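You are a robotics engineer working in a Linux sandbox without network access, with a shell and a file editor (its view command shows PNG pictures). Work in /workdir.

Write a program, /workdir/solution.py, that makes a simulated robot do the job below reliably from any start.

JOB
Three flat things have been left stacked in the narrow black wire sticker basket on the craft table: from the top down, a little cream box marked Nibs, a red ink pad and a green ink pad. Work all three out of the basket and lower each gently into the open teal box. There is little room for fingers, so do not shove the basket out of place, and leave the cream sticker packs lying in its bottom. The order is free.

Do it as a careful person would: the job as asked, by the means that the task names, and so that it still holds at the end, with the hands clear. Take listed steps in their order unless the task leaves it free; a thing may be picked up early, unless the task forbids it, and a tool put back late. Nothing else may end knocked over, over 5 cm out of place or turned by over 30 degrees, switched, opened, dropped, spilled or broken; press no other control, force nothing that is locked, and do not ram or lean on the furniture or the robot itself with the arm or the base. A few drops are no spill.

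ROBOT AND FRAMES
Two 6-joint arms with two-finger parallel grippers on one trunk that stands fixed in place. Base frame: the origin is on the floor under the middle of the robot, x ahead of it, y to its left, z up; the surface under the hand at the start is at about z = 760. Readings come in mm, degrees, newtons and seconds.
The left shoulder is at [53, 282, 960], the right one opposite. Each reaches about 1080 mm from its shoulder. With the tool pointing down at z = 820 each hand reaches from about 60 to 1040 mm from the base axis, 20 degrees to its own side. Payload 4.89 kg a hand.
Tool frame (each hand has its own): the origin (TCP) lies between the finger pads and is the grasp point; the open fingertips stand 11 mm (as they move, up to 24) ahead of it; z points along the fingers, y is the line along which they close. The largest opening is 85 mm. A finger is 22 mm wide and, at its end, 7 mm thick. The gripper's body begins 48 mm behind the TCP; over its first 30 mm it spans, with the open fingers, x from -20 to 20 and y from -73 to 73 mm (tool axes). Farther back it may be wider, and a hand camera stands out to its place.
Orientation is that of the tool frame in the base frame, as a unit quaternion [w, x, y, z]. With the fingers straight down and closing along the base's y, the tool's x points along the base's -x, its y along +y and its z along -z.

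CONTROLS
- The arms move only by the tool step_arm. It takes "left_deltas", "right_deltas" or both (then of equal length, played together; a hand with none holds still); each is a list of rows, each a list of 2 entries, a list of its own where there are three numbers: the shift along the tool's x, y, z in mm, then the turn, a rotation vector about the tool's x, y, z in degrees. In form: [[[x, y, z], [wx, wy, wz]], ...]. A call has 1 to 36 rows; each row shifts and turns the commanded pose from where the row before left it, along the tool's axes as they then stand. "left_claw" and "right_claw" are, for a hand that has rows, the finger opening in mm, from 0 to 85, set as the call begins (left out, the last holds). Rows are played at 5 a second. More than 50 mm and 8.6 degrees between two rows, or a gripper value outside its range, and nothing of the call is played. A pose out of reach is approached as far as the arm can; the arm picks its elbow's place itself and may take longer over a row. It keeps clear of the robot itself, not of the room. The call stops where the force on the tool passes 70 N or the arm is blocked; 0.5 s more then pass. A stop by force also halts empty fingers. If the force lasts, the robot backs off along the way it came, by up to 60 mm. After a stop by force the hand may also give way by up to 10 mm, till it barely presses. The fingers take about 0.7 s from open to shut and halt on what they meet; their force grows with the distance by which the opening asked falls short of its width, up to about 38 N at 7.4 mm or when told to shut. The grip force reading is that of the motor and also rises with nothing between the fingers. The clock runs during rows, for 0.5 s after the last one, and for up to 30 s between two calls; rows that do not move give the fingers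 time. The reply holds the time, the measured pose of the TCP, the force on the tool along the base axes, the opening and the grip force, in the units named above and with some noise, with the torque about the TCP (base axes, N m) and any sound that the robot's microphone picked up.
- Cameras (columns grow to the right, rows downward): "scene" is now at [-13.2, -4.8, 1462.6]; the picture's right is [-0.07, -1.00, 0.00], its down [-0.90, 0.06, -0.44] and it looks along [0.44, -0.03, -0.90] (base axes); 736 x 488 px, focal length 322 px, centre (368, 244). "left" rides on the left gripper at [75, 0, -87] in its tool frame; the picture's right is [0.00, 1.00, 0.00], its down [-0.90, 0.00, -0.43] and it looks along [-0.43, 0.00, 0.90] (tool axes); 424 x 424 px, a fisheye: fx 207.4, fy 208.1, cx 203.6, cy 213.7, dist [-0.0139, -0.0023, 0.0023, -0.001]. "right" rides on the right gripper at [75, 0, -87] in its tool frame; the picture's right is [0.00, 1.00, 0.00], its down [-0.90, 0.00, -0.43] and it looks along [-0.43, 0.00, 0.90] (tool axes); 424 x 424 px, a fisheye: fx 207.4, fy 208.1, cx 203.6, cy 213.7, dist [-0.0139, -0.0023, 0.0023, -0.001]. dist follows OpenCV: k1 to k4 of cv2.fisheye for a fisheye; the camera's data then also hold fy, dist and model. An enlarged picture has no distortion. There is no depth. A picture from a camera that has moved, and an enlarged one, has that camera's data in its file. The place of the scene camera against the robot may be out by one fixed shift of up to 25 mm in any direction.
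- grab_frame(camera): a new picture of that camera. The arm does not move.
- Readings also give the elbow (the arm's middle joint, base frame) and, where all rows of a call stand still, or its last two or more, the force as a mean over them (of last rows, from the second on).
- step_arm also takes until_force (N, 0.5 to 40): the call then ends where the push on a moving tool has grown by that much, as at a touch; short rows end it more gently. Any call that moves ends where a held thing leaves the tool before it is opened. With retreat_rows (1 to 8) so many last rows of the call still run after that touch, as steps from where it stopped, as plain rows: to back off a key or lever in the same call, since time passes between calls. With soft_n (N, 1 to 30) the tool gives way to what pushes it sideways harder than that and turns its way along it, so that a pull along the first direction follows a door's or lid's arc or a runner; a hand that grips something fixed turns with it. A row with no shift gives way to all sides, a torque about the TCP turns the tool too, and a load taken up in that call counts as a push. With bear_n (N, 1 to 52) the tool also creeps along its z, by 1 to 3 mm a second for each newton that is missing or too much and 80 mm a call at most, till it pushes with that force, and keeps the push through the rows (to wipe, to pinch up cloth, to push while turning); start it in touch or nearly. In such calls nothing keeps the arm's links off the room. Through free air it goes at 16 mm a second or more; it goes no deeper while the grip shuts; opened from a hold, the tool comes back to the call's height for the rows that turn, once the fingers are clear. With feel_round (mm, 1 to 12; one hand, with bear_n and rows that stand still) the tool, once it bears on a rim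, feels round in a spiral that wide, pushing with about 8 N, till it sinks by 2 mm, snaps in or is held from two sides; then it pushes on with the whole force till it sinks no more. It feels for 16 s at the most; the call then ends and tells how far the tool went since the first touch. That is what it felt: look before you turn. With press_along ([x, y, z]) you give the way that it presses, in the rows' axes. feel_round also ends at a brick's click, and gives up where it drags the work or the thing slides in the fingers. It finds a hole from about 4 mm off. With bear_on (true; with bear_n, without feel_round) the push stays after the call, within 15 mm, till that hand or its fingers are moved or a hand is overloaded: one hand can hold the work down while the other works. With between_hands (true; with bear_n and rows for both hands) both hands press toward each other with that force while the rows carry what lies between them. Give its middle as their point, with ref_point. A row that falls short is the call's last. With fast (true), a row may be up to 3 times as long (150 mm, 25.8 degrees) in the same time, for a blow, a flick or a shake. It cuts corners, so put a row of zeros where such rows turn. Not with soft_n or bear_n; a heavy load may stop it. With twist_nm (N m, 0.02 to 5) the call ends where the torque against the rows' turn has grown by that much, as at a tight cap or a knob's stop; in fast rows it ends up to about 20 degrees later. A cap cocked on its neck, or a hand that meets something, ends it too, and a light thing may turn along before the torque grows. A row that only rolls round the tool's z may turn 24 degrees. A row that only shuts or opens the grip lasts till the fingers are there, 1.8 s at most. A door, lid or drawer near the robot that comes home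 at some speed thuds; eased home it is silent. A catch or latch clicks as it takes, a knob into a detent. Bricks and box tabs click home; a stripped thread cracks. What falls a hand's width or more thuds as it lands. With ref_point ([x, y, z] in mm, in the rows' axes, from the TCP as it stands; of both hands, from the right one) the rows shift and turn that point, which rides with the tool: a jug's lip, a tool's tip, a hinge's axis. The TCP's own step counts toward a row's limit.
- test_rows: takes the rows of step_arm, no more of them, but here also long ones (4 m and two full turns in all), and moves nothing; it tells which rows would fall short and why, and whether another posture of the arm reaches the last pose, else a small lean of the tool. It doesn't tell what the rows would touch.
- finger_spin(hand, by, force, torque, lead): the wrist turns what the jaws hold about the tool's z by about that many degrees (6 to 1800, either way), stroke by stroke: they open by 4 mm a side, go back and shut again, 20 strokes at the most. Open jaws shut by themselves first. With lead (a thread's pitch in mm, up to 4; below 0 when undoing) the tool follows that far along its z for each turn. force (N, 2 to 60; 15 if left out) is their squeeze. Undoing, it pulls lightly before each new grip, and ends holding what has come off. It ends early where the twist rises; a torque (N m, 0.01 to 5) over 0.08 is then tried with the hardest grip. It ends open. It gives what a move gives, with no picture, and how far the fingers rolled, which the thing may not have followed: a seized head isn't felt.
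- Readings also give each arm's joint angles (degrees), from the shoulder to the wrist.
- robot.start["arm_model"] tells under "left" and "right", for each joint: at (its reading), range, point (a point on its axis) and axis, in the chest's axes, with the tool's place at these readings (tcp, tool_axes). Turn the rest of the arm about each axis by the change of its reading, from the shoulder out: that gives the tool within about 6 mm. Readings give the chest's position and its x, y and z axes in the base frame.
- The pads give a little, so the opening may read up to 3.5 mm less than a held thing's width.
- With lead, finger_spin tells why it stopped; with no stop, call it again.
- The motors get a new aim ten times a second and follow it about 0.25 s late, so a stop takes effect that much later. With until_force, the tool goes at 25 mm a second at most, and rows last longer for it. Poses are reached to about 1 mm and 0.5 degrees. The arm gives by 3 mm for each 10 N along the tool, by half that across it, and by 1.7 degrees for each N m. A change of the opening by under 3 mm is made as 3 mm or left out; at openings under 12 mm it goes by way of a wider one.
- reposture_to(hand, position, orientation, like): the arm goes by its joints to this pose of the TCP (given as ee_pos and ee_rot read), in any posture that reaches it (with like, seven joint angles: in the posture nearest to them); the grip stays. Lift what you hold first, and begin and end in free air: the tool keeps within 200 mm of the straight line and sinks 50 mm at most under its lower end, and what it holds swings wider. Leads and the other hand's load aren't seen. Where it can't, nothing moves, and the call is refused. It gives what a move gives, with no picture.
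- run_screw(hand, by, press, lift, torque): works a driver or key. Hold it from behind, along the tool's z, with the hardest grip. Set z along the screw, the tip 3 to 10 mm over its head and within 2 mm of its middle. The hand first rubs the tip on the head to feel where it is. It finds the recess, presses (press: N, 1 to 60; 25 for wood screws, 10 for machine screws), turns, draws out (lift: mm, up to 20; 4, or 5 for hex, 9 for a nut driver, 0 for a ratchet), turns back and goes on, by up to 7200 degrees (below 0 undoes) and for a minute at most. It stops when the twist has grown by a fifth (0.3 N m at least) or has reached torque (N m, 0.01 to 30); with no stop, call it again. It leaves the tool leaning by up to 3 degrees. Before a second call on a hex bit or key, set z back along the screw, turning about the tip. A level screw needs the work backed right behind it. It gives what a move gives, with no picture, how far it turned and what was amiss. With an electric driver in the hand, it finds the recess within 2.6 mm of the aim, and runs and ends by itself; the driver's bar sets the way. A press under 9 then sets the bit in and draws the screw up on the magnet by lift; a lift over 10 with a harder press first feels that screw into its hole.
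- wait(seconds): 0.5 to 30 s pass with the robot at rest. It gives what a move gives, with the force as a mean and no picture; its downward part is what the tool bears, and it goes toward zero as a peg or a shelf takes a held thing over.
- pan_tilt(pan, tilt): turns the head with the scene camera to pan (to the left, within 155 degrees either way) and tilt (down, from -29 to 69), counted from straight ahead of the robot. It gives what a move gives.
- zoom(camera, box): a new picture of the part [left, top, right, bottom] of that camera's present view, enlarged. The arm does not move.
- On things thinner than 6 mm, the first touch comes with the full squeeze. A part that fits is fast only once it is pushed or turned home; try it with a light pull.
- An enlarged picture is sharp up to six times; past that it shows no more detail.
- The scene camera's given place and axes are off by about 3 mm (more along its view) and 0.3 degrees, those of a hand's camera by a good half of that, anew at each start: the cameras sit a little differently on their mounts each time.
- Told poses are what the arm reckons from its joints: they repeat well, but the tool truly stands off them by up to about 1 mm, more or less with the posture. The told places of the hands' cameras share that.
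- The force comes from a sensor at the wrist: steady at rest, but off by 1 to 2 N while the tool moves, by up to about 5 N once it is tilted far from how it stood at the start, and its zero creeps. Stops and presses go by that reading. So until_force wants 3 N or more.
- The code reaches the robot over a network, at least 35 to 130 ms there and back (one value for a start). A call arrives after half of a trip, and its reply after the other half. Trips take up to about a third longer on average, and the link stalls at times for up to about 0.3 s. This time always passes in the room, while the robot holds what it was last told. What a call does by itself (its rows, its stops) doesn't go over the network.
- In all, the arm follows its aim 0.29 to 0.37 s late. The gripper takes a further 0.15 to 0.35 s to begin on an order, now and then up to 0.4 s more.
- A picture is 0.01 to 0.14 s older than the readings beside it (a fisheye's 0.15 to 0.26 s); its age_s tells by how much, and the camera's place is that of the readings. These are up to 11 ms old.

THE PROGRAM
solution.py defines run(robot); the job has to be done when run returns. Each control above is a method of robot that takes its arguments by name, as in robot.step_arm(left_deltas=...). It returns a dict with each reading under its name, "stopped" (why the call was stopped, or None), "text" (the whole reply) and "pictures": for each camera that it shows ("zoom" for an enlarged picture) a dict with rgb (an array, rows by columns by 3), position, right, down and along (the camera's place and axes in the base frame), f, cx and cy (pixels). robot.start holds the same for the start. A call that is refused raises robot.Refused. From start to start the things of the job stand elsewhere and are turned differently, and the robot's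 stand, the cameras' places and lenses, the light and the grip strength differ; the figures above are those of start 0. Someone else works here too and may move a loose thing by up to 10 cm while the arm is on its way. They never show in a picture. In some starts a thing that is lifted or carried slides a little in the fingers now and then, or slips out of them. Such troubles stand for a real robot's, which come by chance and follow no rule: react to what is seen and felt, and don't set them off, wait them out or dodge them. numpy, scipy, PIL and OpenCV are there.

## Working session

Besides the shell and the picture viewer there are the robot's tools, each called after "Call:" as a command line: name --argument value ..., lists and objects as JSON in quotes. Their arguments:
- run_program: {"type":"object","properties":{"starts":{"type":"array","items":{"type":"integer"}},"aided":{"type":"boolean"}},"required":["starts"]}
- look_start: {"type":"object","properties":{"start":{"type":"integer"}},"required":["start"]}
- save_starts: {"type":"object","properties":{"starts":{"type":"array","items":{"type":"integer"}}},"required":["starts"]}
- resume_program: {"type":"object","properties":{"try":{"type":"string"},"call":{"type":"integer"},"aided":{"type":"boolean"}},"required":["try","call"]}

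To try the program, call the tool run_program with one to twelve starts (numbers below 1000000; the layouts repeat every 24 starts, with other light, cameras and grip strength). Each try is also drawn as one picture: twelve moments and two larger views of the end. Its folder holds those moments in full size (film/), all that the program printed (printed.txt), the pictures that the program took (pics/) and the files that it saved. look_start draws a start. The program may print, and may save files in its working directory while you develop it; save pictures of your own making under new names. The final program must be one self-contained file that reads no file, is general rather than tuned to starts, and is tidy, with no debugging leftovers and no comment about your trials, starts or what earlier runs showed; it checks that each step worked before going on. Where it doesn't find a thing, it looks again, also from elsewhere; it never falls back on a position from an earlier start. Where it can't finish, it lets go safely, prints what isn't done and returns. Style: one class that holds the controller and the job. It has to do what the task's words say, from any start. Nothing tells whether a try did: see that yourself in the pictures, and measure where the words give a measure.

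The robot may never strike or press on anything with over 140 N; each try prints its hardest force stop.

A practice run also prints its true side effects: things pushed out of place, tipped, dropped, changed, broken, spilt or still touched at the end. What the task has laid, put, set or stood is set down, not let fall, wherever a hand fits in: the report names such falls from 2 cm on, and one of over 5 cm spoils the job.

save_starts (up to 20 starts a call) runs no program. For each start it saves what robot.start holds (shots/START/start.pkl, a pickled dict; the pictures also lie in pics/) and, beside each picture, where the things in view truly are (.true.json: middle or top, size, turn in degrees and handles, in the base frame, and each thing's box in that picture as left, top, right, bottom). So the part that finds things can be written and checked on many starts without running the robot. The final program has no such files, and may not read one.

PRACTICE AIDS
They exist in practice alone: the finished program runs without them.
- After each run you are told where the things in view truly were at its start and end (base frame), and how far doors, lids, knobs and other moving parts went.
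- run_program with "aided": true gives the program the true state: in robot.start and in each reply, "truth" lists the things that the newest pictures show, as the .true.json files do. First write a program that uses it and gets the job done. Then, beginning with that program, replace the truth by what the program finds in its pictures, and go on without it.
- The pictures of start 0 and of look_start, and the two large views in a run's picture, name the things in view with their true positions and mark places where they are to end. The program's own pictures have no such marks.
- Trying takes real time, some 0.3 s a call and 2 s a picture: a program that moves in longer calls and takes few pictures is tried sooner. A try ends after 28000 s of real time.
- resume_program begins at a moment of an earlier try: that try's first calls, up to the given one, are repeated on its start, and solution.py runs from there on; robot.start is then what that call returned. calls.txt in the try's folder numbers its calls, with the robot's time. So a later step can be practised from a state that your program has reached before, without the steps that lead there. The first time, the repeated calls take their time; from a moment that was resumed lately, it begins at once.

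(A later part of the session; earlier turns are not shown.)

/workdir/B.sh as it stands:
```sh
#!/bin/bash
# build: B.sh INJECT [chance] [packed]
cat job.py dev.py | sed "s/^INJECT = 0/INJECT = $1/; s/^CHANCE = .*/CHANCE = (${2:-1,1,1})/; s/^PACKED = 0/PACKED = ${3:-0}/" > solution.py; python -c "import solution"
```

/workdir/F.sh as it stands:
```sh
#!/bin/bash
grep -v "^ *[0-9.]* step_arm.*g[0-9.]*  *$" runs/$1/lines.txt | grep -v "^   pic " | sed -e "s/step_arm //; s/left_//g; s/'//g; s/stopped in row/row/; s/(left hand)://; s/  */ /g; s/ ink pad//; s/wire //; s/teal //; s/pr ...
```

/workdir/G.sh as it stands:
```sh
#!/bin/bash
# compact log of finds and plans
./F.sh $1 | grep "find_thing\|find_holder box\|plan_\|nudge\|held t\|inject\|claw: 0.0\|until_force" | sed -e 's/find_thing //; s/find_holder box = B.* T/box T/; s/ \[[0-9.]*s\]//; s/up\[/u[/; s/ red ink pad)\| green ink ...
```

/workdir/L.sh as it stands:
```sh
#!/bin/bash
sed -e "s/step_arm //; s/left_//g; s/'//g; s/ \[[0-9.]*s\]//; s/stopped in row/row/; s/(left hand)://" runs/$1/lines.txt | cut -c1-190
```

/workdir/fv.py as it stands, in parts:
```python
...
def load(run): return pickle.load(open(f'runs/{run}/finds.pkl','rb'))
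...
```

Call:
run_program --starts '[30,35]' --aided true

```text
start 30: the program ran to its end; ended at 134 s after 93 calls; force stops 0; side effects: none; picture: runs/035_start30/film.png
truly, at the start (base frame, mm): tin of nibs middle [320.0, 130.0, 830.0], turned 90.0 degrees; open gift box middle [452.0, -147.0, 800.0], turned 16.0 degrees; red ink pad middle [320.0, 130.0, 814.0], turned -180.0 degrees; green ink pad middle [320.0, 130.0, 799.0], turned -180.0 degrees; corner rounder lever middle [354.0, -404.0, 1082.0], turned to -0.0 degrees (shut 0.0, open 82.0); sage notebook middle [570.0, 129.0, 864.0], turned 128.0 degrees; corner rounder ram middle [372.0, -450.0, 987.0], slid to -0.0 (shut 0.0, open 70.0); sage notebook middle [560.0, 121.0, 864.0], turned 128.0 degrees; sage notebook middle [550.0, 114.0, 864.0], turned 128.0 degrees; thick notebook middle [605.0, -35.0, 877.0], turned 100.0 degrees; box of push pins middle [460.0, 160.0, 787.0], turned 95.0 degrees; wire easel middle [561.0, 122.0, 825.0], turned 128.0 degrees; corner rounder die middle [372.0, -450.0, 872.0], slid to -0.0 (shut 0.0, open 34.0); corner rounder middle [369.0, -450.0, 869.0], turned 90.0 degrees; eyelet setter lever middle [344.0, -634.0, 1068.0], turned to -0.0 degrees (shut 0.0, open 82.0); wire basket middle [325.0, 125.0, 795.0], turned 90.0 degrees
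truly, at the end (base frame, mm): tin of nibs middle [450.0, -148.0, 772.0], turned 30.0 degrees; open gift box middle [452.0, -147.0, 800.0], turned 16.0 degrees; red ink pad middle [451.0, -148.0, 787.0], turned 120.0 degrees; green ink pad middle [451.0, -147.0, 802.0], turned 120.0 degrees; thick notebook middle [605.0, -35.0, 877.0], turned 100.0 degrees; sage notebook middle [550.0, 114.0, 864.0], turned 128.0 degrees; sage notebook middle [560.0, 121.0, 864.0], turned 128.0 degrees; sage notebook middle [570.0, 129.0, 864.0], turned 128.0 degrees; wire easel middle [561.0, 122.0, 825.0], turned 128.0 degrees; box of push pins middle [460.0, 160.0, 787.0], turned 95.0 degrees; wire basket middle [325.0, 127.0, 795.0], turned 90.0 degrees; sticker pack middle [325.0, 129.0, 785.0], turned 90.0 degrees; sticker pack middle [325.0, 129.0, 771.0], turned 88.0 degrees; corner rounder lever middle [354.0, -404.0, 1082.0], turned to -0.0 degrees (shut 0.0, open 82.0); corner rounder ram middle [372.0, -450.0, 987.0], slid to -0.0 (shut 0.0, open 70.0); eyelet setter lever middle [344.0, -634.0, 1068.0], turned to -0.0 degrees (shut 0.0, open 82.0)
truly, parts that move: corner rounder lever turns from 0 (shut) to 82 (open) degrees: -0 at the start, -0 to -0 on the way, -0 at the end; corner rounder ram slides from 0 (shut) to 70 (open) mm: -0 at the start, -0 to -0 on the way, -0 at the end; corner rounder die slides from 0 (shut) to 34 (open) mm: -0 at the start, -0 to -0 on the way, -0 at the end; eyelet setter lever turns from 0 (shut) to 82 (open) degrees: -0 at the start, -0 to -0 on the way, -0 at the end
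All three things lie in the teal box.
t 133.7 | t | r | g

start 35: the program ran to its end; ended at 131 s after 92 calls; force stops 0; side effects: none; picture: runs/035_start35/film.png
truly, at the start (base frame, mm): tin of nibs middle [370.0, 130.0, 830.0], turned 90.0 degrees; open gift box middle [410.0, -109.0, 800.0], turned -98.0 degrees; red ink pad middle [370.0, 130.0, 814.0], turned -180.0 degrees; green ink pad middle [370.0, 130.0, 799.0], turned -180.0 degrees; thick notebook middle [655.0, -35.0, 877.0], turned 100.0 degrees; sage notebook middle [620.0, 129.0, 864.0], turned 128.0 degrees; sage notebook middle [610.0, 121.0, 864.0], turned 128.0 degrees; sage notebook middle [600.0, 114.0, 864.0], turned 128.0 degrees; corner rounder lever middle [404.0, -404.0, 1082.0], turned to -0.0 degrees (shut 0.0, open 82.0); box of push pins middle [510.0, 160.0, 787.0], turned 95.0 degrees; wire easel middle [611.0, 122.0, 825.0], turned 128.0 degrees; corner rounder ram middle [422.0, -450.0, 987.0], slid to -0.0 (shut 0.0, open 70.0); wire basket middle [375.0, 125.0, 795.0], turned 90.0 degrees; sticker pack middle [375.0, 125.0, 785.0], turned 90.0 degrees; memo pad middle [750.0, -390.0, 764.0], turned 86.0 degrees; corner rounder die middle [422.0, -450.0, 872.0], slid to -0.0 (shut 0.0, open 34.0)
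truly, at the end (base frame, mm): tin of nibs middle [407.0, -113.0, 772.0], turned 15.0 degrees; open gift box middle [410.0, -109.0, 800.0], turned -98.0 degrees; red ink pad middle [410.0, -110.0, 787.0], turned 105.0 degrees; green ink pad middle [409.0, -109.0, 802.0], turned 105.0 degrees; thick notebook middle [655.0, -35.0, 877.0], turned 100.0 degrees; wire basket middle [375.0, 128.0, 795.0], turned 90.0 degrees; sticker pack middle [375.0, 130.0, 785.0], turned 90.0 degrees; sage notebook middle [600.0, 114.0, 864.0], turned 128.0 degrees; sticker pack middle [375.0, 130.0, 771.0], turned 88.0 degrees; sage notebook middle [610.0, 121.0, 864.0], turned 128.0 degrees; corner rounder lever middle [404.0, -404.0, 1082.0], turned to -0.0 degrees (shut 0.0, open 82.0); sage notebook middle [620.0, 129.0, 864.0], turned 128.0 degrees; box of push pins middle [510.0, 160.0, 787.0], turned 95.0 degrees; wire easel middle [611.0, 122.0, 825.0], turned 128.0 degrees; corner rounder ram middle [422.0, -450.0, 987.0], slid to -0.0 (shut 0.0, open 70.0); eyelet setter lever middle [394.0, -634.0, 1068.0], turned to -0.0 degrees (shut 0.0, open 82.0)
truly, parts that move: corner rounder lever turns from 0 (shut) to 82 (open) degrees: -0 at the start, -0 to -0 on the way, -0 at the end; corner rounder ram slides from 0 (shut) to 70 (open) mm: -0 at the start, -0 to -0 on the way, -0 at the end; corner rounder die slides from 0 (shut) to 34 (open) mm: -0 at the start, -0 to -0 on the way, -0 at the end; eyelet setter lever turns from 0 (shut) to 82 (open) degrees: -0 at the start, -0 to -0 on the way, -0 at the end; eyelet setter ram slides from 0 (shut) to 70 (open) mm: -0 at the start, -0 to -0 on the way, -0 at the end
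All three things lie in the teal box.
t 130.8 | t | r | g
```

```bash
cd /workdir; ./L.sh 035_start35 | grep -v "^   pic" | cut -c1-175 | sed -n 1,140p | grep -n "find_thing\|plan_grip\|claw: 0.0\|until_force\|touch"; python - <<'E'
import pickle
for r in ('035_start35','035_start30'):
    P=pickle.load(open(f'runs/{r}/pics.pkl','rb'))
    last=None
    for p in P:
        T=p['T']; s=[(k[:6],[round(c,1) for c in T[k]['centre']]) for k in ('wire basket','tin of nibs','red ink pad','green ink pad') if k in T]
        if s!=last: print(p['t'],s)
        last=s
E
```

```text
15:   find_thing Nibs box = (B[369.2 131.4 828. ] y-0.3 t0 up[0. 0. 1.] print on the Nibs box) s0.95 T[370, 130, 830] y90 t0
19:  30.3 {deltas: 10, until_force: 3} -> [370.4, 131.4, 861.8] F[-0.8, 0.3, 1.3] o20.5 g0.1 row 8  the force  
20:   touch Nibs box = 837.41 
21:   plan_grip Nibs box = (13.7 G[369.2 131.4 836.5] y-0 z[-0. -0.  1.] w70.0 o80.0) 
26:  37.1 {deltas: 10, until_force: 5} -> [369.0, 131.2, 835.7] F[-0.9, 0.1, -0.5] o80.0 g0.0  
27:  38.8 {deltas: 3, claw: 0.0} -> [368.9, 131.3, 835.9] F[-0.9, 0.2, -0.5] o70.1 g24.1   rel[ 1.1 -0.3 -5.9] tilt0
32:  45.5 {deltas: 15, until_force: 3.5} -> [406.9, -111.9, 780.6] F[-0.2, 0.6, 1.9] o70.1 g23.7 row 8  the force   rel[ 0.1 -1.1 -5.6] tilt1
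38:   find_thing Nibs box = (B[ 407.  -112.1  769.3] y-74.9 t0 up[-0.  0.  1.] print on the Nibs box) s0.90 T[407, -113, 772] y15 t0
43:   find_thing red ink pad = (B[368.8 131.9 813.2] y0.0 t0 up[ 0. -0.  1.] red ink pad) s0.82 T[370, 130, 814] y180 t0
47:  66.1 {deltas: 15, until_force: 3} -> [370.0, 131.8, 845.7] F[0.2, 0.5, 1.0] o19.8 g0.1 row 13  the force 
48:   touch red ink pad = 821.31 
49:   plan_grip red ink pad = (13.2 G[368.8 131.9 820.9] y0 z[-0.  0.  1.] w72.0 o82.0) 
54:  73.5 {deltas: 13, until_force: 5} -> [368.7, 132.1, 820.9] F[-0.8, -0.5, 0.9] o81.9 g0.0  
55:  75.2 {deltas: 3, claw: 0.0} -> [368.7, 132.2, 821.1] F[-0.7, 0.0, 0.1] o72.0 g23.6   rel[ 1.3 -0.2 -7.1] tilt0
60:  81.8 {deltas: 15, until_force: 3.5} -> [409.1, -108.0, 795.7] F[-0.4, 0.2, 0.4] o72.0 g24.2 row 7  the force   rel[-0.1 -1.  -6.7] tilt0
66:   find_thing red ink pad = (B[ 408.2 -108.8  783.9] y105.1 t0 up[ 0. -0.  1.] red ink pad) s0.71 T[409, -109, 787] y105 t0
71:   find_thing green ink pad = (B[369.4 133.6 795.1] y0.3 t0 up[-0. -0.  1.] green ink pad) s0.78 T[370, 132, 799] y-180 t0
75: 103.2 {deltas: 21, until_force: 3} -> [368.6, 134.1, 831.0] F[0.1, 0.2, 1.6] o19.8 g0.1 row 18  the force 
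76:   touch green ink pad = 806.61 
77:   plan_grip green ink pad = (10.58 G[369.4 133.6 807.4] y0 z[-0.  0.  1.] w72.0 o79.0) 
82: 111.4 {deltas: 16, until_force: 5} -> [369.7, 133.6, 806.9] F[-0.3, 0.8, -0.2] o79.4 g0.0  
83: 113.8 {deltas: 3, claw: 0.0} -> [369.8, 133.0, 807.7] F[-0.7, 0.4, 3.6] o72.0 g23.5   rel[ 0.2  0.  -8.7] tilt0
88: 120.5 {deltas: 15, until_force: 3.5} -> [409.1, -109.0, 811.1] F[-0.3, -0.4, 0.9] o72.0 g23.6 row 7  the force   rel[-0.1 -1.  -9.1] tilt0
94:   find_thing green ink pad = (B[ 407.7 -107.7  801.2] y105.3 t0 up[ 0. -0.  1.] green ink pad) s0.76 T[409, -109, 802] y105 t0
3.3 [('wire b', [375.0, 125.0, 795.0]), ('tin of', [370.0, 130.0, 830.0]), ('red in', [370.0, 130.0, 814.0]), ('green ', [370.0, 130.0, 799.0])]
42.0 [('wire b', [375.0, 125.0, 795.0]), ('tin of', [407.0, -114.0, 869.0]), ('red in', [370.0, 130.0, 814.0]), ('green ', [370.0, 130.0, 799.0])]
51.4 [('wire b', [375.0, 125.0, 795.0]), ('tin of', [407.0, -113.0, 772.0]), ('red in', [370.0, 130.0, 814.0]), ('green ', [370.0, 130.0, 799.0])]
78.6 [('wire b', [375.0, 125.0, 795.0]), ('tin of', [407.0, -113.0, 772.0]), ('red in', [409.0, -110.0, 868.0]), ('green ', [370.0, 132.0, 799.0])]
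87.7 [('wire b', [375.0, 125.0, 795.0]), ('tin of', [407.0, -113.0, 772.0]), ('red in', [409.0, -109.0, 787.0]), ('green ', [370.0, 132.0, 799.0])]
117.4 [('wire b', [375.0, 128.0, 795.0]), ('tin of', [407.0, -113.0, 772.0]), ('red in', [409.0, -109.0, 787.0]), ('green ', [408.0, -109.0, 865.0])]
126.2 [('wire b', [375.0, 128.0, 795.0]), ('tin of', [407.0, -113.0, 772.0]), ('red in', [410.0, -110.0, 787.0]), ('green ', [409.0, -109.0, 802.0])]
3.7 [('wire b', [325.0, 125.0, 795.0]), ('tin of', [320.0, 130.0, 830.0]), ('red in', [320.0, 130.0, 814.0]), ('green ', [320.0, 130.0, 799.0])]
43.0 [('wire b', [325.0, 125.0, 795.0]), ('tin of', [449.0, -148.0, 868.0]), ('red in', [320.0, 130.0, 814.0]), ('green ', [320.0, 130.0, 799.0])]
52.3 [('wire b', [325.0, 125.0, 795.0]), ('tin of', [449.0, -148.0, 772.0]), ('red in', [320.0, 130.0, 814.0]), ('green ', [320.0, 130.0, 799.0])]
80.8 [('wire b', [325.0, 125.0, 795.0]), ('tin of', [449.0, -148.0, 772.0]), ('red in', [451.0, -148.0, 869.0]), ('green ', [320.0, 132.0, 799.0])]
89.6 [('wire b', [325.0, 125.0, 795.0]), ('tin of', [449.0, -148.0, 772.0]), ('red in', [451.0, -148.0, 787.0]), ('green ', [320.0, 132.0, 799.0])]
120.3 [('wire b', [325.0, 127.0, 795.0]), ('tin of', [449.0, -148.0, 772.0]), ('red in', [451.0, -148.0, 787.0]), ('green ', [451.0, -147.0, 868.0])]
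129.1 [('wire b', [325.0, 127.0, 795.0]), ('tin of', [450.0, -148.0, 772.0]), ('red in', [451.0, -148.0, 787.0]), ('green ', [451.0, -147.0, 802.0])]
```

Call:
resume_program --try "019_start9" --call 48 --aided true

```text
start 9: the program ran to its end; ended at 280 s after 128 calls; force stops 0; side effects: tin of nibs was dropped, not set down; tin of nibs was let fall 8 cm into its place; picture: runs/036_start9/film.png
truly, at the start (base frame, mm): tin of nibs middle [320.0, 130.0, 830.0], turned 90.0 degrees; open gift box middle [403.0, -189.0, 800.0], turned -138.0 degrees; red ink pad middle [320.0, 130.0, 814.0], turned -180.0 degrees; green ink pad middle [320.0, 130.0, 799.0], turned -180.0 degrees; thick notebook middle [605.0, -35.0, 877.0], turned 100.0 degrees; corner rounder lever middle [354.0, -404.0, 1082.0], turned to -0.0 degrees (shut 0.0, open 82.0); sage notebook middle [570.0, 129.0, 864.0], turned 128.0 degrees; sage notebook middle [560.0, 121.0, 864.0], turned 128.0 degrees; sage notebook middle [550.0, 114.0, 864.0], turned 128.0 degrees; corner rounder ram middle [372.0, -450.0, 987.0], slid to -0.0 (shut 0.0, open 70.0); box of push pins middle [460.0, 160.0, 787.0], turned 95.0 degrees; wire easel middle [561.0, 122.0, 825.0], turned 128.0 degrees; corner rounder die middle [372.0, -450.0, 872.0], slid to -0.0 (shut 0.0, open 34.0); wire basket middle [325.0, 125.0, 795.0], turned 90.0 degrees; sticker pack middle [325.0, 125.0, 785.0], turned 90.0 degrees; sticker pack middle [325.0, 125.0, 771.0], turned 88.0 degrees
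truly, at the end (base frame, mm): open gift box middle [398.0, -185.0, 800.0], turned -138.0 degrees; red ink pad middle [397.0, -186.0, 787.0], turned 105.0 degrees; green ink pad middle [395.0, -187.0, 802.0], turned 105.0 degrees; thick notebook middle [605.0, -35.0, 877.0], turned 100.0 degrees; corner rounder lever middle [354.0, -404.0, 1082.0], turned to -0.0 degrees (shut 0.0, open 82.0); sage notebook middle [550.0, 114.0, 864.0], turned 128.0 degrees; sage notebook middle [560.0, 121.0, 864.0], turned 128.0 degrees; corner rounder ram middle [372.0, -450.0, 987.0], slid to -0.0 (shut 0.0, open 70.0); sage notebook middle [570.0, 129.0, 864.0], turned 128.0 degrees; wire basket middle [325.0, 125.0, 795.0], turned 90.0 degrees; sticker pack middle [326.0, 127.0, 785.0], turned 90.0 degrees; sticker pack middle [326.0, 127.0, 771.0], turned 87.0 degrees; corner rounder die middle [372.0, -450.0, 872.0], slid to -0.0 (shut 0.0, open 34.0); box of push pins middle [460.0, 160.0, 787.0], turned 95.0 degrees; wire easel middle [561.0, 122.0, 825.0], turned 128.0 degrees; corner rounder middle [369.0, -450.0, 869.0], turned 90.0 degrees
truly, parts that move: corner rounder lever turns from 0 (shut) to 82 (open) degrees: -0 at the start, -0 to -0 on the way, -0 at the end; corner rounder ram slides from 0 (shut) to 70 (open) mm: -0 at the start, -0 to -0 on the way, -0 at the end; corner rounder die slides from 0 (shut) to 34 (open) mm: -0 at the start, -0 to -0 on the way, -0 at the end; eyelet setter lever turns from 0 (shut) to 82 (open) degrees: -0 at the start, -0 to -0 on the way, -0 at the end
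All three things lie in the teal box.
t 280.0 | t | r | g
```

```bash
cd /workdir; ./G.sh 036_start9 150 | head -60; ./G.sh 019_start9 150 | head -12
```

```text
 box T[402, -189, 800] y-138 t0
 box T[402, -189, 800] y-138 t0
 Nibs box (None None) T[358, -162, 772] y32 t0
 Nibs box (B[ 359.6 -166.3 784.3] y124.9 t43 u[ 0.68 -0.02 0.73]) s0.52 T[358, -162, 772] y32 t0
 Nibs box (B[ 358. -162.4 767. ] y-57.5 t0 u[-0. 0. 1.] PRINT) s0.85 T[358, -162, 772] y32 t0
 box T[402, -189, 800] y-138 t0
 129.5 f3} -> [358.3, -162.8, 803.5] F[0.3, 0.1, 1.3] o20.1 g0.1 row 26 
 grip Nibs box (-20 None)
 shift Nibs box [ 43.47 -26.17 0. ]
 142.1 f4} -> [349.6, -153.2, 807.2] F[-1.5, 0.9, 0.4] o16.7 g0.1 row 24 
 Nibs box (B[ 378.3 -184.4 767.1] y-58.1 t0 u[-0. 0. 1.] PRINT) s0.94 T[378, -185, 772] y32 t0
 box T[397, -184, 800] y-138 t0
 171.3 f3} -> [378.6, -184.8, 803.7] F[-0.9, 0.6, 1.4] o20.5 g0.3 row 26 
 grip Nibs box (11.35 G[ 384.2 -180.7 784.4] y32 z[ 0. -0. 1.] w50.0 o60.0)
 183.1 claw: 0.0} -> [384.5, -181.0, 785.8] F[0.5, 1.0, 4.0] o50.2 g41.2 rel[ -6.5 -4. -13.8] tilt0
 rest Nibs box G[ 395. -176.9 789.7] y105 z[0. 0. 1.] w50.0 o59.0
 box T[397, -184, 800] y-138 t0
 189.8 f3.5} -> [395.5, -177.7, 785.7] F[-0.2, 0.9, 0.8] o50.2 g41.5 row 9 rel[ 1.5 -6.3 -13.7] tilt0
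 Nibs box (B[ 395.9 -183.7 771.6] y14.6 t0 u[ 0. -0. 1.] PRINT) s0.94 T[397, -184, 772] y105 t0
 box T[398, -184, 800] y-138 t0
 red (B[318.7 131.3 813.2] y0.0 t0 u[-0. -0. 1.]) s0.83 T[320, 130, 814] y180 t0
 212.3 f3} -> [316.5, 130.3, 845.4] F[0.0, 0.3, 1.6] o19.8 g0.4 row 14 
 grip red (13.2 G[318.7 131.3 820.6] y0 z[-0. 0. 1.] w72.0 o82.0)
 222.1 claw: 0.0} -> [318.7, 131.5, 821.9] F[-0.4, 0.2, 2.9] o71.8 g41.5 rel[ 1.3 -0.5 -7.9] tilt0
 rest red G[ 396.7 -183.6 795.4] y-75 z[-0. 0. 1.] w72.0 o81.0
 box T[398, -184, 800] y-138 t0
 229.6 f3.5} -> [397.4, -183.7, 794.7] F[-0.7, 0.3, 1.4] o71.8 g41.9 row 8 rel[-0.4 -2.3 -6.7] tilt0
 red (B[ 396.3 -185.2 786.6] y105.4 t0 u[ 0. -0. 1.]) s0.87 T[397, -186, 787] y105 t0
 box T[398, -185, 800] y-138 t0
 green (B[319.2 132.3 795.8] y0.2 t0 u[-0. -0. 1.]) s0.86 T[320, 131, 799] y-180 t0
 251.7 f3} -> [320.2, 132.7, 830.5] F[0.2, 0.3, 1.6] o20.1 g0.2 row 19 
 grip green (10.0 G[319.2 132.3 806.9] y0 z[-0. 0. 1.] w72.0 o76.0)
 261.9 claw: 0.0} -> [319.1, 132.4, 807.2] F[-1.3, 0.0, 3.2] o71.8 g40.8 rel[ 1.9 -0.4 -8.2] tilt0
 rest green G[ 396.6 -184.1 809.6] y-75 z[-0. 0. 1.] w72.0 o81.0
 box T[398, -185, 800] y-138 t0
 269.4 f3.5} -> [395.3, -184.8, 810.3] F[0.1, 1.0, 2.3] o71.8 g41.4 row 8 rel[-0.3 -2.2 -7.3] tilt0
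 green (B[ 394.2 -186.7 801.5] y104.8 t0 u[ 0. -0. 1.]) s0.83 T[395, -187, 802] y105 t0
 box T[398, -185, 800] y-138 t0
 box T[403, -189, 800] y-138 t0
 box T[403, -189, 800] y-138 t0
 Nibs box (B[319.3 131.1 827.4] y-0.4 t0 u[-0. 0. 1.] PRINT) s0.96 T[320, 130, 830] y90 t0
 31.4 f3} -> [319.2, 129.8, 861.6] F[-0.3, 0.6, 1.6] o20.1 g0.2 row 7 
 grip Nibs box G[319.3 131.1 837.5] y-0 z[-0. -0. 1.] w70.0 o80.0
 40.4 claw: 0.0} -> [319.3, 131.8, 837.4] F[-0.5, -0.1, 2.9] o69.9 g41.4 rel[ 0.7 -0.8 -7.4] tilt0
 rest Nibs box G[ 401.2 -188.5 780.8] y-75 z[0. 0. 1.] w70.0 o79.0
 48.8 } -> [391.5, -151.1, 932.9] F[-0.7, 0.8, -0.6] o0.0 g34.0 injected 
 Nibs box (B[ 372. -147.5 769.3] y-54.6 t0 u[-0. 0. 1.] PRINT) s0.88 T[372, -148, 772] y35 t0
 box T[403, -189, 800] y-138 t0
 60.9 f3} -> [372.3, -147.1, 803.7] F[-0.7, -0.1, 1.6] o20.1 g0.0 row 7 
 grip Nibs box G[ 374.9 -151.6 779.6] y-55 z[-0. -0. 1.] w70.0 o80.0
```

```bash
cd /workdir; for r in 019_start9 019_start8 020_start3 020_start8 020_start10; do echo "== $r: $(tail -1 runs/$r/printed.txt)"; ./G.sh $r 150 | grep -v "^ box\|grip \|rest \|f3}" | sed -e 's/F\[[^]]*\]//; s/(B\[.*) s0/s0/' | cut -c1-110 | head -24; done
```

```text
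== 019_start9: t 327.3 | t INJ@[ 387. -135.] | t INJ@[ 376. -153.] | r | r | g
 Nibs box s0.96 T[320, 130, 830] y90 t0
 40.4 claw: 0.0} -> [319.3, 131.8, 837.4]  o69.9 g41.4 rel[ 0.7 -0.8 -7.4] tilt0
 48.8 } -> [391.5, -151.1, 932.9]  o0.0 g34.0 injected 
 Nibs box s0.88 T[372, -148, 772] y35 t0
 71.8 claw: 0.0} -> [374.6, -151.9, 780.2]  o69.9 g41.2 rel[-3.6 3.9 -8.2] tilt0
 79.1 } -> [384.8, -166.3, 934.7]  o0.0 g34.1 injected 
 Nibs box s0.93 T[358, -162, 772] y32 t0
 nudge Nibs box None
 Nibs box s0.85 T[363, -167, 772] y32 t0
 nudge Nibs box None
 Nibs box s0.88 T[367, -171, 772] y32 t0
 nudge Nibs box None
 Nibs box s0.86 T[371, -176, 772] y32 t0
 nudge Nibs box None
 Nibs box s0.89 T[376, -180, 772] y32 t0
 nudge Nibs box None
 Nibs box s0.85 T[381, -185, 772] y32 t0
 nudge Nibs box None
 red s0.86 T[320, 130, 814] y180 t0
 234.7 claw: 0.0} -> [319.7, 130.9, 820.5]  o71.8 g41.1 rel[ 0.3 0.1 -6.5] tilt0
 find_holder box None T[429, -217, 800] y-138 t0
 247.7 f3.5} -> [320.1, 130.6, 820.5]  o71.8 g41.9 row 23 rel[ 0.9 -0.6 -6.5] tilt0
 red s0.84 T[321, 130, 814] y-180 t0
 270.9 claw: 0.0} -> [320.0, 131.1, 820.3]  o71.8 g41.3 rel[ 1. -0.1 -6.3] tilt0
== 019_start8: t 227.9 | t INJ@[386. -85.] | t INJ@[ 406. -149.] | t INJ@[ 390. -178.] | t | r | g
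 Nibs box s0.95 T[320, 130, 830] y90 t0
 40.5 claw: 0.0} -> [318.4, 129.0, 837.3]  o69.9 g39.5 rel[ 1.6 0. -7.3] tilt0
 48.8 } -> [388.3, -90.9, 934.7]  o0.0 g31.8 injected 
 Nibs box s0.78 T[320, 129, 830] y90 t0?
 Nibs box s0.72 T[320, 129, 830] y90 t0?
 78.5 claw: 0.0} -> [361.0, -16.8, 776.6]  o69.9 g39.3 rel[ 0. 0.8 -8.6] tilt180
 85.9 } -> [416.4, -183.3, 934.3]  o0.0 g31.6 injected 
 Nibs box s0.82 T[414, -172, 772] y14 t180
 109.8 claw: 0.0} -> [390.7, -178.2, 785.9]  o49.9 g39.3 rel[ 23.3 6.2 -13.9] tilt180
 116.5 } -> [389.6, -178.3, 940.0]  o0.0 g29.1 injected 
 Nibs box s0.82 T[404, -178, 772] y5 t180
 137.7 claw: 0.0} -> [382.1, -181.2, 785.3]  o49.9 g39.5 rel[ 22.9 2.2 -13.3] tilt180
 143.9 f3.5} -> [367.6, -170.0, 785.2]  o49.9 g39.7 row 6 rel[ 5.4 -21. -13.2] tilt180
 Nibs box s0.81 T[373, -191, 772] y-75 t180
 red s0.78 T[320, 130, 814] y180 t0
 174.0 claw: 0.0} -> [318.0, 130.1, 820.9]  o72.0 g39.1 rel[ 2. -0.1 -6.9] tilt0
 181.0 f3.5} -> [373.3, -192.5, 794.1]  o72.0 g39.4 row 7 rel[ 0.7 -1.5 -6.1] tilt0
 red s0.85 T[374, -194, 787] y105 t0
 green s0.84 T[320, 130, 799] y-180 t0
 210.5 claw: 0.0} -> [318.7, 130.0, 807.3]  o72.0 g39.1 rel[ 1.3 0. -8.3] tilt0
 217.8 f3.5} -> [370.7, -193.6, 810.6]  o72.0 g39.9 row 6 rel[ 0.3 -1.4 -7.6] tilt0
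 green s0.81 T[371, -195, 802] y105 t0
== 020_start3: t 257.5 | t | r INJ@[331.  96.] | r INJ@[352.  38.] | r | g INJ@[390. -89.] | g INJ@[ 405. -134.] | g
 Nibs box s0.89 T[320, 130, 830] y90 t0
 40.5 claw: 0.0} -> [320.8, 131.5, 838.4]  o69.9 g33.6 rel[-0.8 -0.5 -8.4] tilt0
 49.0 f3.5} -> [413.6, -164.5, 780.7]  o69.9 g33.4 row 22 rel[ 0.4 0.5 -8.7] tilt0
 Nibs box s0.91 T[414, -164, 772] y15 t0
 red s0.83 T[320, 130, 814] y180 t0
 80.3 claw: 0.0} -> [320.0, 132.2, 821.6]  o72.0 g33.3 rel[ 0. -0.2 -7.6] tilt0
 87.3 } -> [332.0, 92.7, 936.0]  o0.0 g25.4 injected 
 red s0.75 T[332, 100, 828] y106 t14
 103.5 claw: 0.0} -> [332.7, 100.2, 826.9]  o72.0 g33.6 rel[ 0.3 -0.2 1.1] tilt15
 111.2 } -> [357.7, 17.4, 942.0]  o0.0 g17.2 injected 
 red s0.87 T[349, 7, 767] y89 t0
 140.6 claw: 0.0} -> [350.1, 8.1, 776.3]  o72.0 g33.2 rel[-0.1 -1.1 -8.3] tilt0
 148.3 f3.5} -> [412.2, -164.0, 796.4]  o72.0 g33.6 row 19 rel[-0.2 -1. -8.4] tilt0
 red s0.83 T[412, -165, 787] y105 t0
 green s0.84 T[321, 133, 799] y-179 t0
 180.6 claw: 0.0} -> [322.1, 136.5, 807.7]  o72.0 g33.8 rel[-1.1 -0.5 -8.7] tilt0
 189.0 } -> [392.5, -95.6, 935.6]  o0.0 g27.0 injected 
 green s0.80 T[394, -94, 836] y104 t47
 207.6 claw: 0.0} -> [396.2, -99.6, 835.1]  o72.0 g33.7 rel[-0.2 5.6 0.9] tilt47
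 215.2 } -> [403.1, -129.0, 963.6]  o0.0 g27.2 injected 
 green s0.79 T[407, -137, 802] y95 t0
 241.1 claw: 0.0} -> [408.7, -135.9, 810.4]  o72.0 g34.0 rel[ 0.3 -1.1 -8.4] tilt0
 247.2 f3.5} -> [414.3, -161.2, 810.3]  o72.0 g34.0 row 16 rel[-0.3 -0.8 -8.3] tilt0
 green s0.80 T[414, -162, 802] y105 t0
== 020_start8: t 330.7 | t | r INJ@[364. -15.] | r INJ@[ 433. -174.] | g INJ@[318. 130.] | g INJ@[352.  37.] | g
 Nibs box s0.91 T[320, 130, 830] y90 t0
 40.0 claw: 0.0} -> [318.0, 129.9, 837.8]  o69.9 g39.3 rel[ 2. 0.1 -7.8] tilt0
 48.8 f3.5} -> [433.7, -236.1, 780.5]  o69.9 g39.5 row 21 rel[ 0.3 -1.9 -7.5] tilt0
 Nibs box s0.93 T[434, -238, 772] y15 t0
 red s0.80 T[320, 130, 814] y-180 t0
 79.2 claw: 0.0} -> [317.2, 129.8, 821.1]  o72.0 g39.4 rel[ 2.8 0.2 -7.1] tilt0
 87.3 } -> [372.9, -40.7, 934.5]  o0.0 g30.9 injected 
 red s0.86 T[370, -42, 767] y102 t0
 red s0.84 T[432, -8, 767] y101 t0
 red s0.85 T[432, -8, 767] y101 t0
 144.6 claw: 0.0} -> [431.0, -8.5, 776.9]  o72.0 g39.6 rel[ 0. 0.5 -8.9] tilt0
 152.0 } -> [433.0, -180.7, 936.0]  o0.0 g30.8 injected 
 red s0.78 T[422, -186, 771] y61 t0
 green s0.82 T[320, 130, 799] y-180 t0
 181.1 claw: 0.0} -> [318.2, 130.4, 807.4]  o72.0 g39.2 rel[ 2.8 -0.4 -8.4] tilt0
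 188.0 } -> [318.0, 130.6, 934.5]  o0.0 g32.2 injected 
 green s0.81 T[334, 125, 799] y101 t0
 202.4 f5} -> [334.7, 123.0, 808.3]  o82.3 g0.8 row 17 
 green s0.77 T[334, 125, 799] y101 t0
 218.3 f5} -> [329.8, 143.1, 808.6]  o82.3 g0.0 row 17 
 green s0.81 T[334, 125, 799] y101 t0
 234.0 f5} -> [337.5, 104.2, 808.9]  o82.3 g0.0 row 16 
 green s0.78 T[333, 124, 799] y101 t0
 green s0.81 T[333, 124, 799] y101 t0
== 020_start10: t 226.3 | t | r INJ@[345.  60.] | r INJ@[370.  -5.] | g INJ@[320. 129.] | g INJ@[329. 101.] | g
 Nibs box s0.93 T[320, 130, 830] y90 t0
 41.4 claw: 0.0} -> [320.1, 129.5, 838.1]  o70.1 g31.1 rel[-0.1 -0.5 -8.1] tilt0
 49.6 f3.5} -> [403.6, -85.8, 780.9]  o70.1 g30.4 row 21 rel[-0.6 -0.2 -7.9] tilt0
 Nibs box s0.92 T[403, -86, 772] y15 t0
 red s0.87 T[320, 130, 814] y180 t0
 80.0 claw: 0.0} -> [319.8, 129.1, 821.5]  o71.9 g30.9 rel[ 0.2 -0.1 -7.5] tilt0
 87.1 } -> [354.8, 36.9, 933.8]  o0.0 g23.5 injected 
 red s0.71 T[355, 33, 806] y90 t56
 105.9 claw: 0.0} -> [354.5, 38.9, 812.2]  o71.9 g30.3 rel[-0.5 -5.9 -6.2] tilt56
 115.1 } -> [369.8, 4.8, 964.7]  o0.0 g19.7 injected 
 red s0.77 T[356, -92, 783] y-72 t157
 red s0.74 T[356, -92, 783] y-72 t157
 green s0.84 T[320, 130, 799] y-180 t0
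 152.1 claw: 0.0} -> [320.1, 128.6, 808.2]  o71.9 g31.0 rel[-0.1 0.4 -9.2] tilt0
 158.3 } -> [319.9, 128.7, 918.0]  o0.0 g22.1 injected 
 green s0.84 T[320, 129, 799] y180 t0
 182.5 claw: 0.0} -> [321.1, 128.4, 807.6]  o71.9 g30.7 rel[-1.1 0.6 -8.6] tilt0
 189.7 } -> [335.3, 75.9, 933.2]  o0.0 g23.9 injected 
 green s0.77 T[331, 105, 820] y102 t23
 206.3 claw: 0.0} -> [332.0, 102.8, 818.8]  o72.5 g31.0 rel[0. 2.2 1.2] tilt23
 214.9 f3.5} -> [382.0, -94.1, 811.6]  o72.5 g30.5 row 18 rel[-1. 2.1 2.4] tilt10
 green s0.81 T[387, -93, 802] y105 t0
```

```bash
cd /workdir; ./B.sh 0 0,0,0 1
```

```text
(no output)
```

Call:
resume_program --try "020_start1" --call 69 --aided true

```text
start 1: the program ran to its end; ended at 252 s after 94 calls; force stops 0; side effects: none; picture: runs/037_start1/film.png
truly, at the start (base frame, mm): tin of nibs middle [370.0, 130.0, 830.0], turned 90.0 degrees; open gift box middle [422.0, -86.0, 800.0], turned -94.0 degrees; red ink pad middle [370.0, 130.0, 814.0], turned -180.0 degrees; green ink pad middle [370.0, 130.0, 799.0], turned -180.0 degrees; thick notebook middle [655.0, -35.0, 877.0], turned 100.0 degrees; corner rounder lever middle [404.0, -404.0, 1082.0], turned to -0.0 degrees (shut 0.0, open 82.0); sage notebook middle [620.0, 129.0, 864.0], turned 128.0 degrees; sage notebook middle [610.0, 121.0, 864.0], turned 128.0 degrees; sage notebook middle [600.0, 114.0, 864.0], turned 128.0 degrees; box of push pins middle [510.0, 160.0, 787.0], turned 95.0 degrees; corner rounder ram middle [422.0, -450.0, 987.0], slid to -0.0 (shut 0.0, open 70.0); wire easel middle [611.0, 122.0, 825.0], turned 128.0 degrees; wire basket middle [375.0, 125.0, 795.0], turned 90.0 degrees; sticker pack middle [375.0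, 125.0, 785.0], turned 90.0 degrees; corner rounder die middle [422.0, -450.0, 872.0], slid to -0.0 (shut 0.0, open 34.0); sticker pack middle [375.0, 125.0, 771.0], turned 88.0 degrees
truly, at the end (base frame, mm): tin of nibs middle [429.0, -77.0, 772.0], turned 17.0 degrees; open gift box middle [416.0, -82.0, 800.0], turned -92.0 degrees; red ink pad middle [417.0, -82.0, 787.0], turned 105.0 degrees; green ink pad middle [416.0, -81.0, 802.0], turned 105.0 degrees; wire basket middle [375.0, 128.0, 795.0], turned 90.0 degrees; sage notebook middle [600.0, 114.0, 864.0], turned 128.0 degrees; sticker pack middle [375.0, 130.0, 785.0], turned 90.0 degrees; thick notebook middle [655.0, -35.0, 877.0], turned 100.0 degrees; sage notebook middle [610.0, 121.0, 864.0], turned 128.0 degrees; sticker pack middle [375.0, 130.0, 771.0], turned 88.0 degrees; sage notebook middle [620.0, 129.0, 864.0], turned 128.0 degrees; box of push pins middle [510.0, 160.0, 787.0], turned 95.0 degrees; corner rounder lever middle [404.0, -404.0, 1082.0], turned to -0.0 degrees (shut 0.0, open 82.0); wire easel middle [611.0, 122.0, 825.0], turned 128.0 degrees; corner rounder ram middle [422.0, -450.0, 987.0], slid to -0.0 (shut 0.0, open 70.0); eyelet setter lever middle [394.0, -634.0, 1068.0], turned to -0.0 degrees (shut 0.0, open 82.0)
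truly, parts that move: corner rounder lever turns from 0 (shut) to 82 (open) degrees: -0 at the start, -0 to -0 on the way, -0 at the end; corner rounder ram slides from 0 (shut) to 70 (open) mm: -0 at the start, -0 to -0 on the way, -0 at the end; corner rounder die slides from 0 (shut) to 34 (open) mm: -0 at the start, -0 to -0 on the way, -0 at the end; eyelet setter lever turns from 0 (shut) to 82 (open) degrees: -0 at the start, -0 to -0 on the way, -0 at the end; eyelet setter ram slides from 0 (shut) to 70 (open) mm: -0 at the start, -0 to -0 on the way, -0 at the end
All three things lie in the teal box.
t 251.9 | r | g
```

```bash
cd /workdir; ./B.sh 7 1,1,1 0
```

```text
(no output)
```

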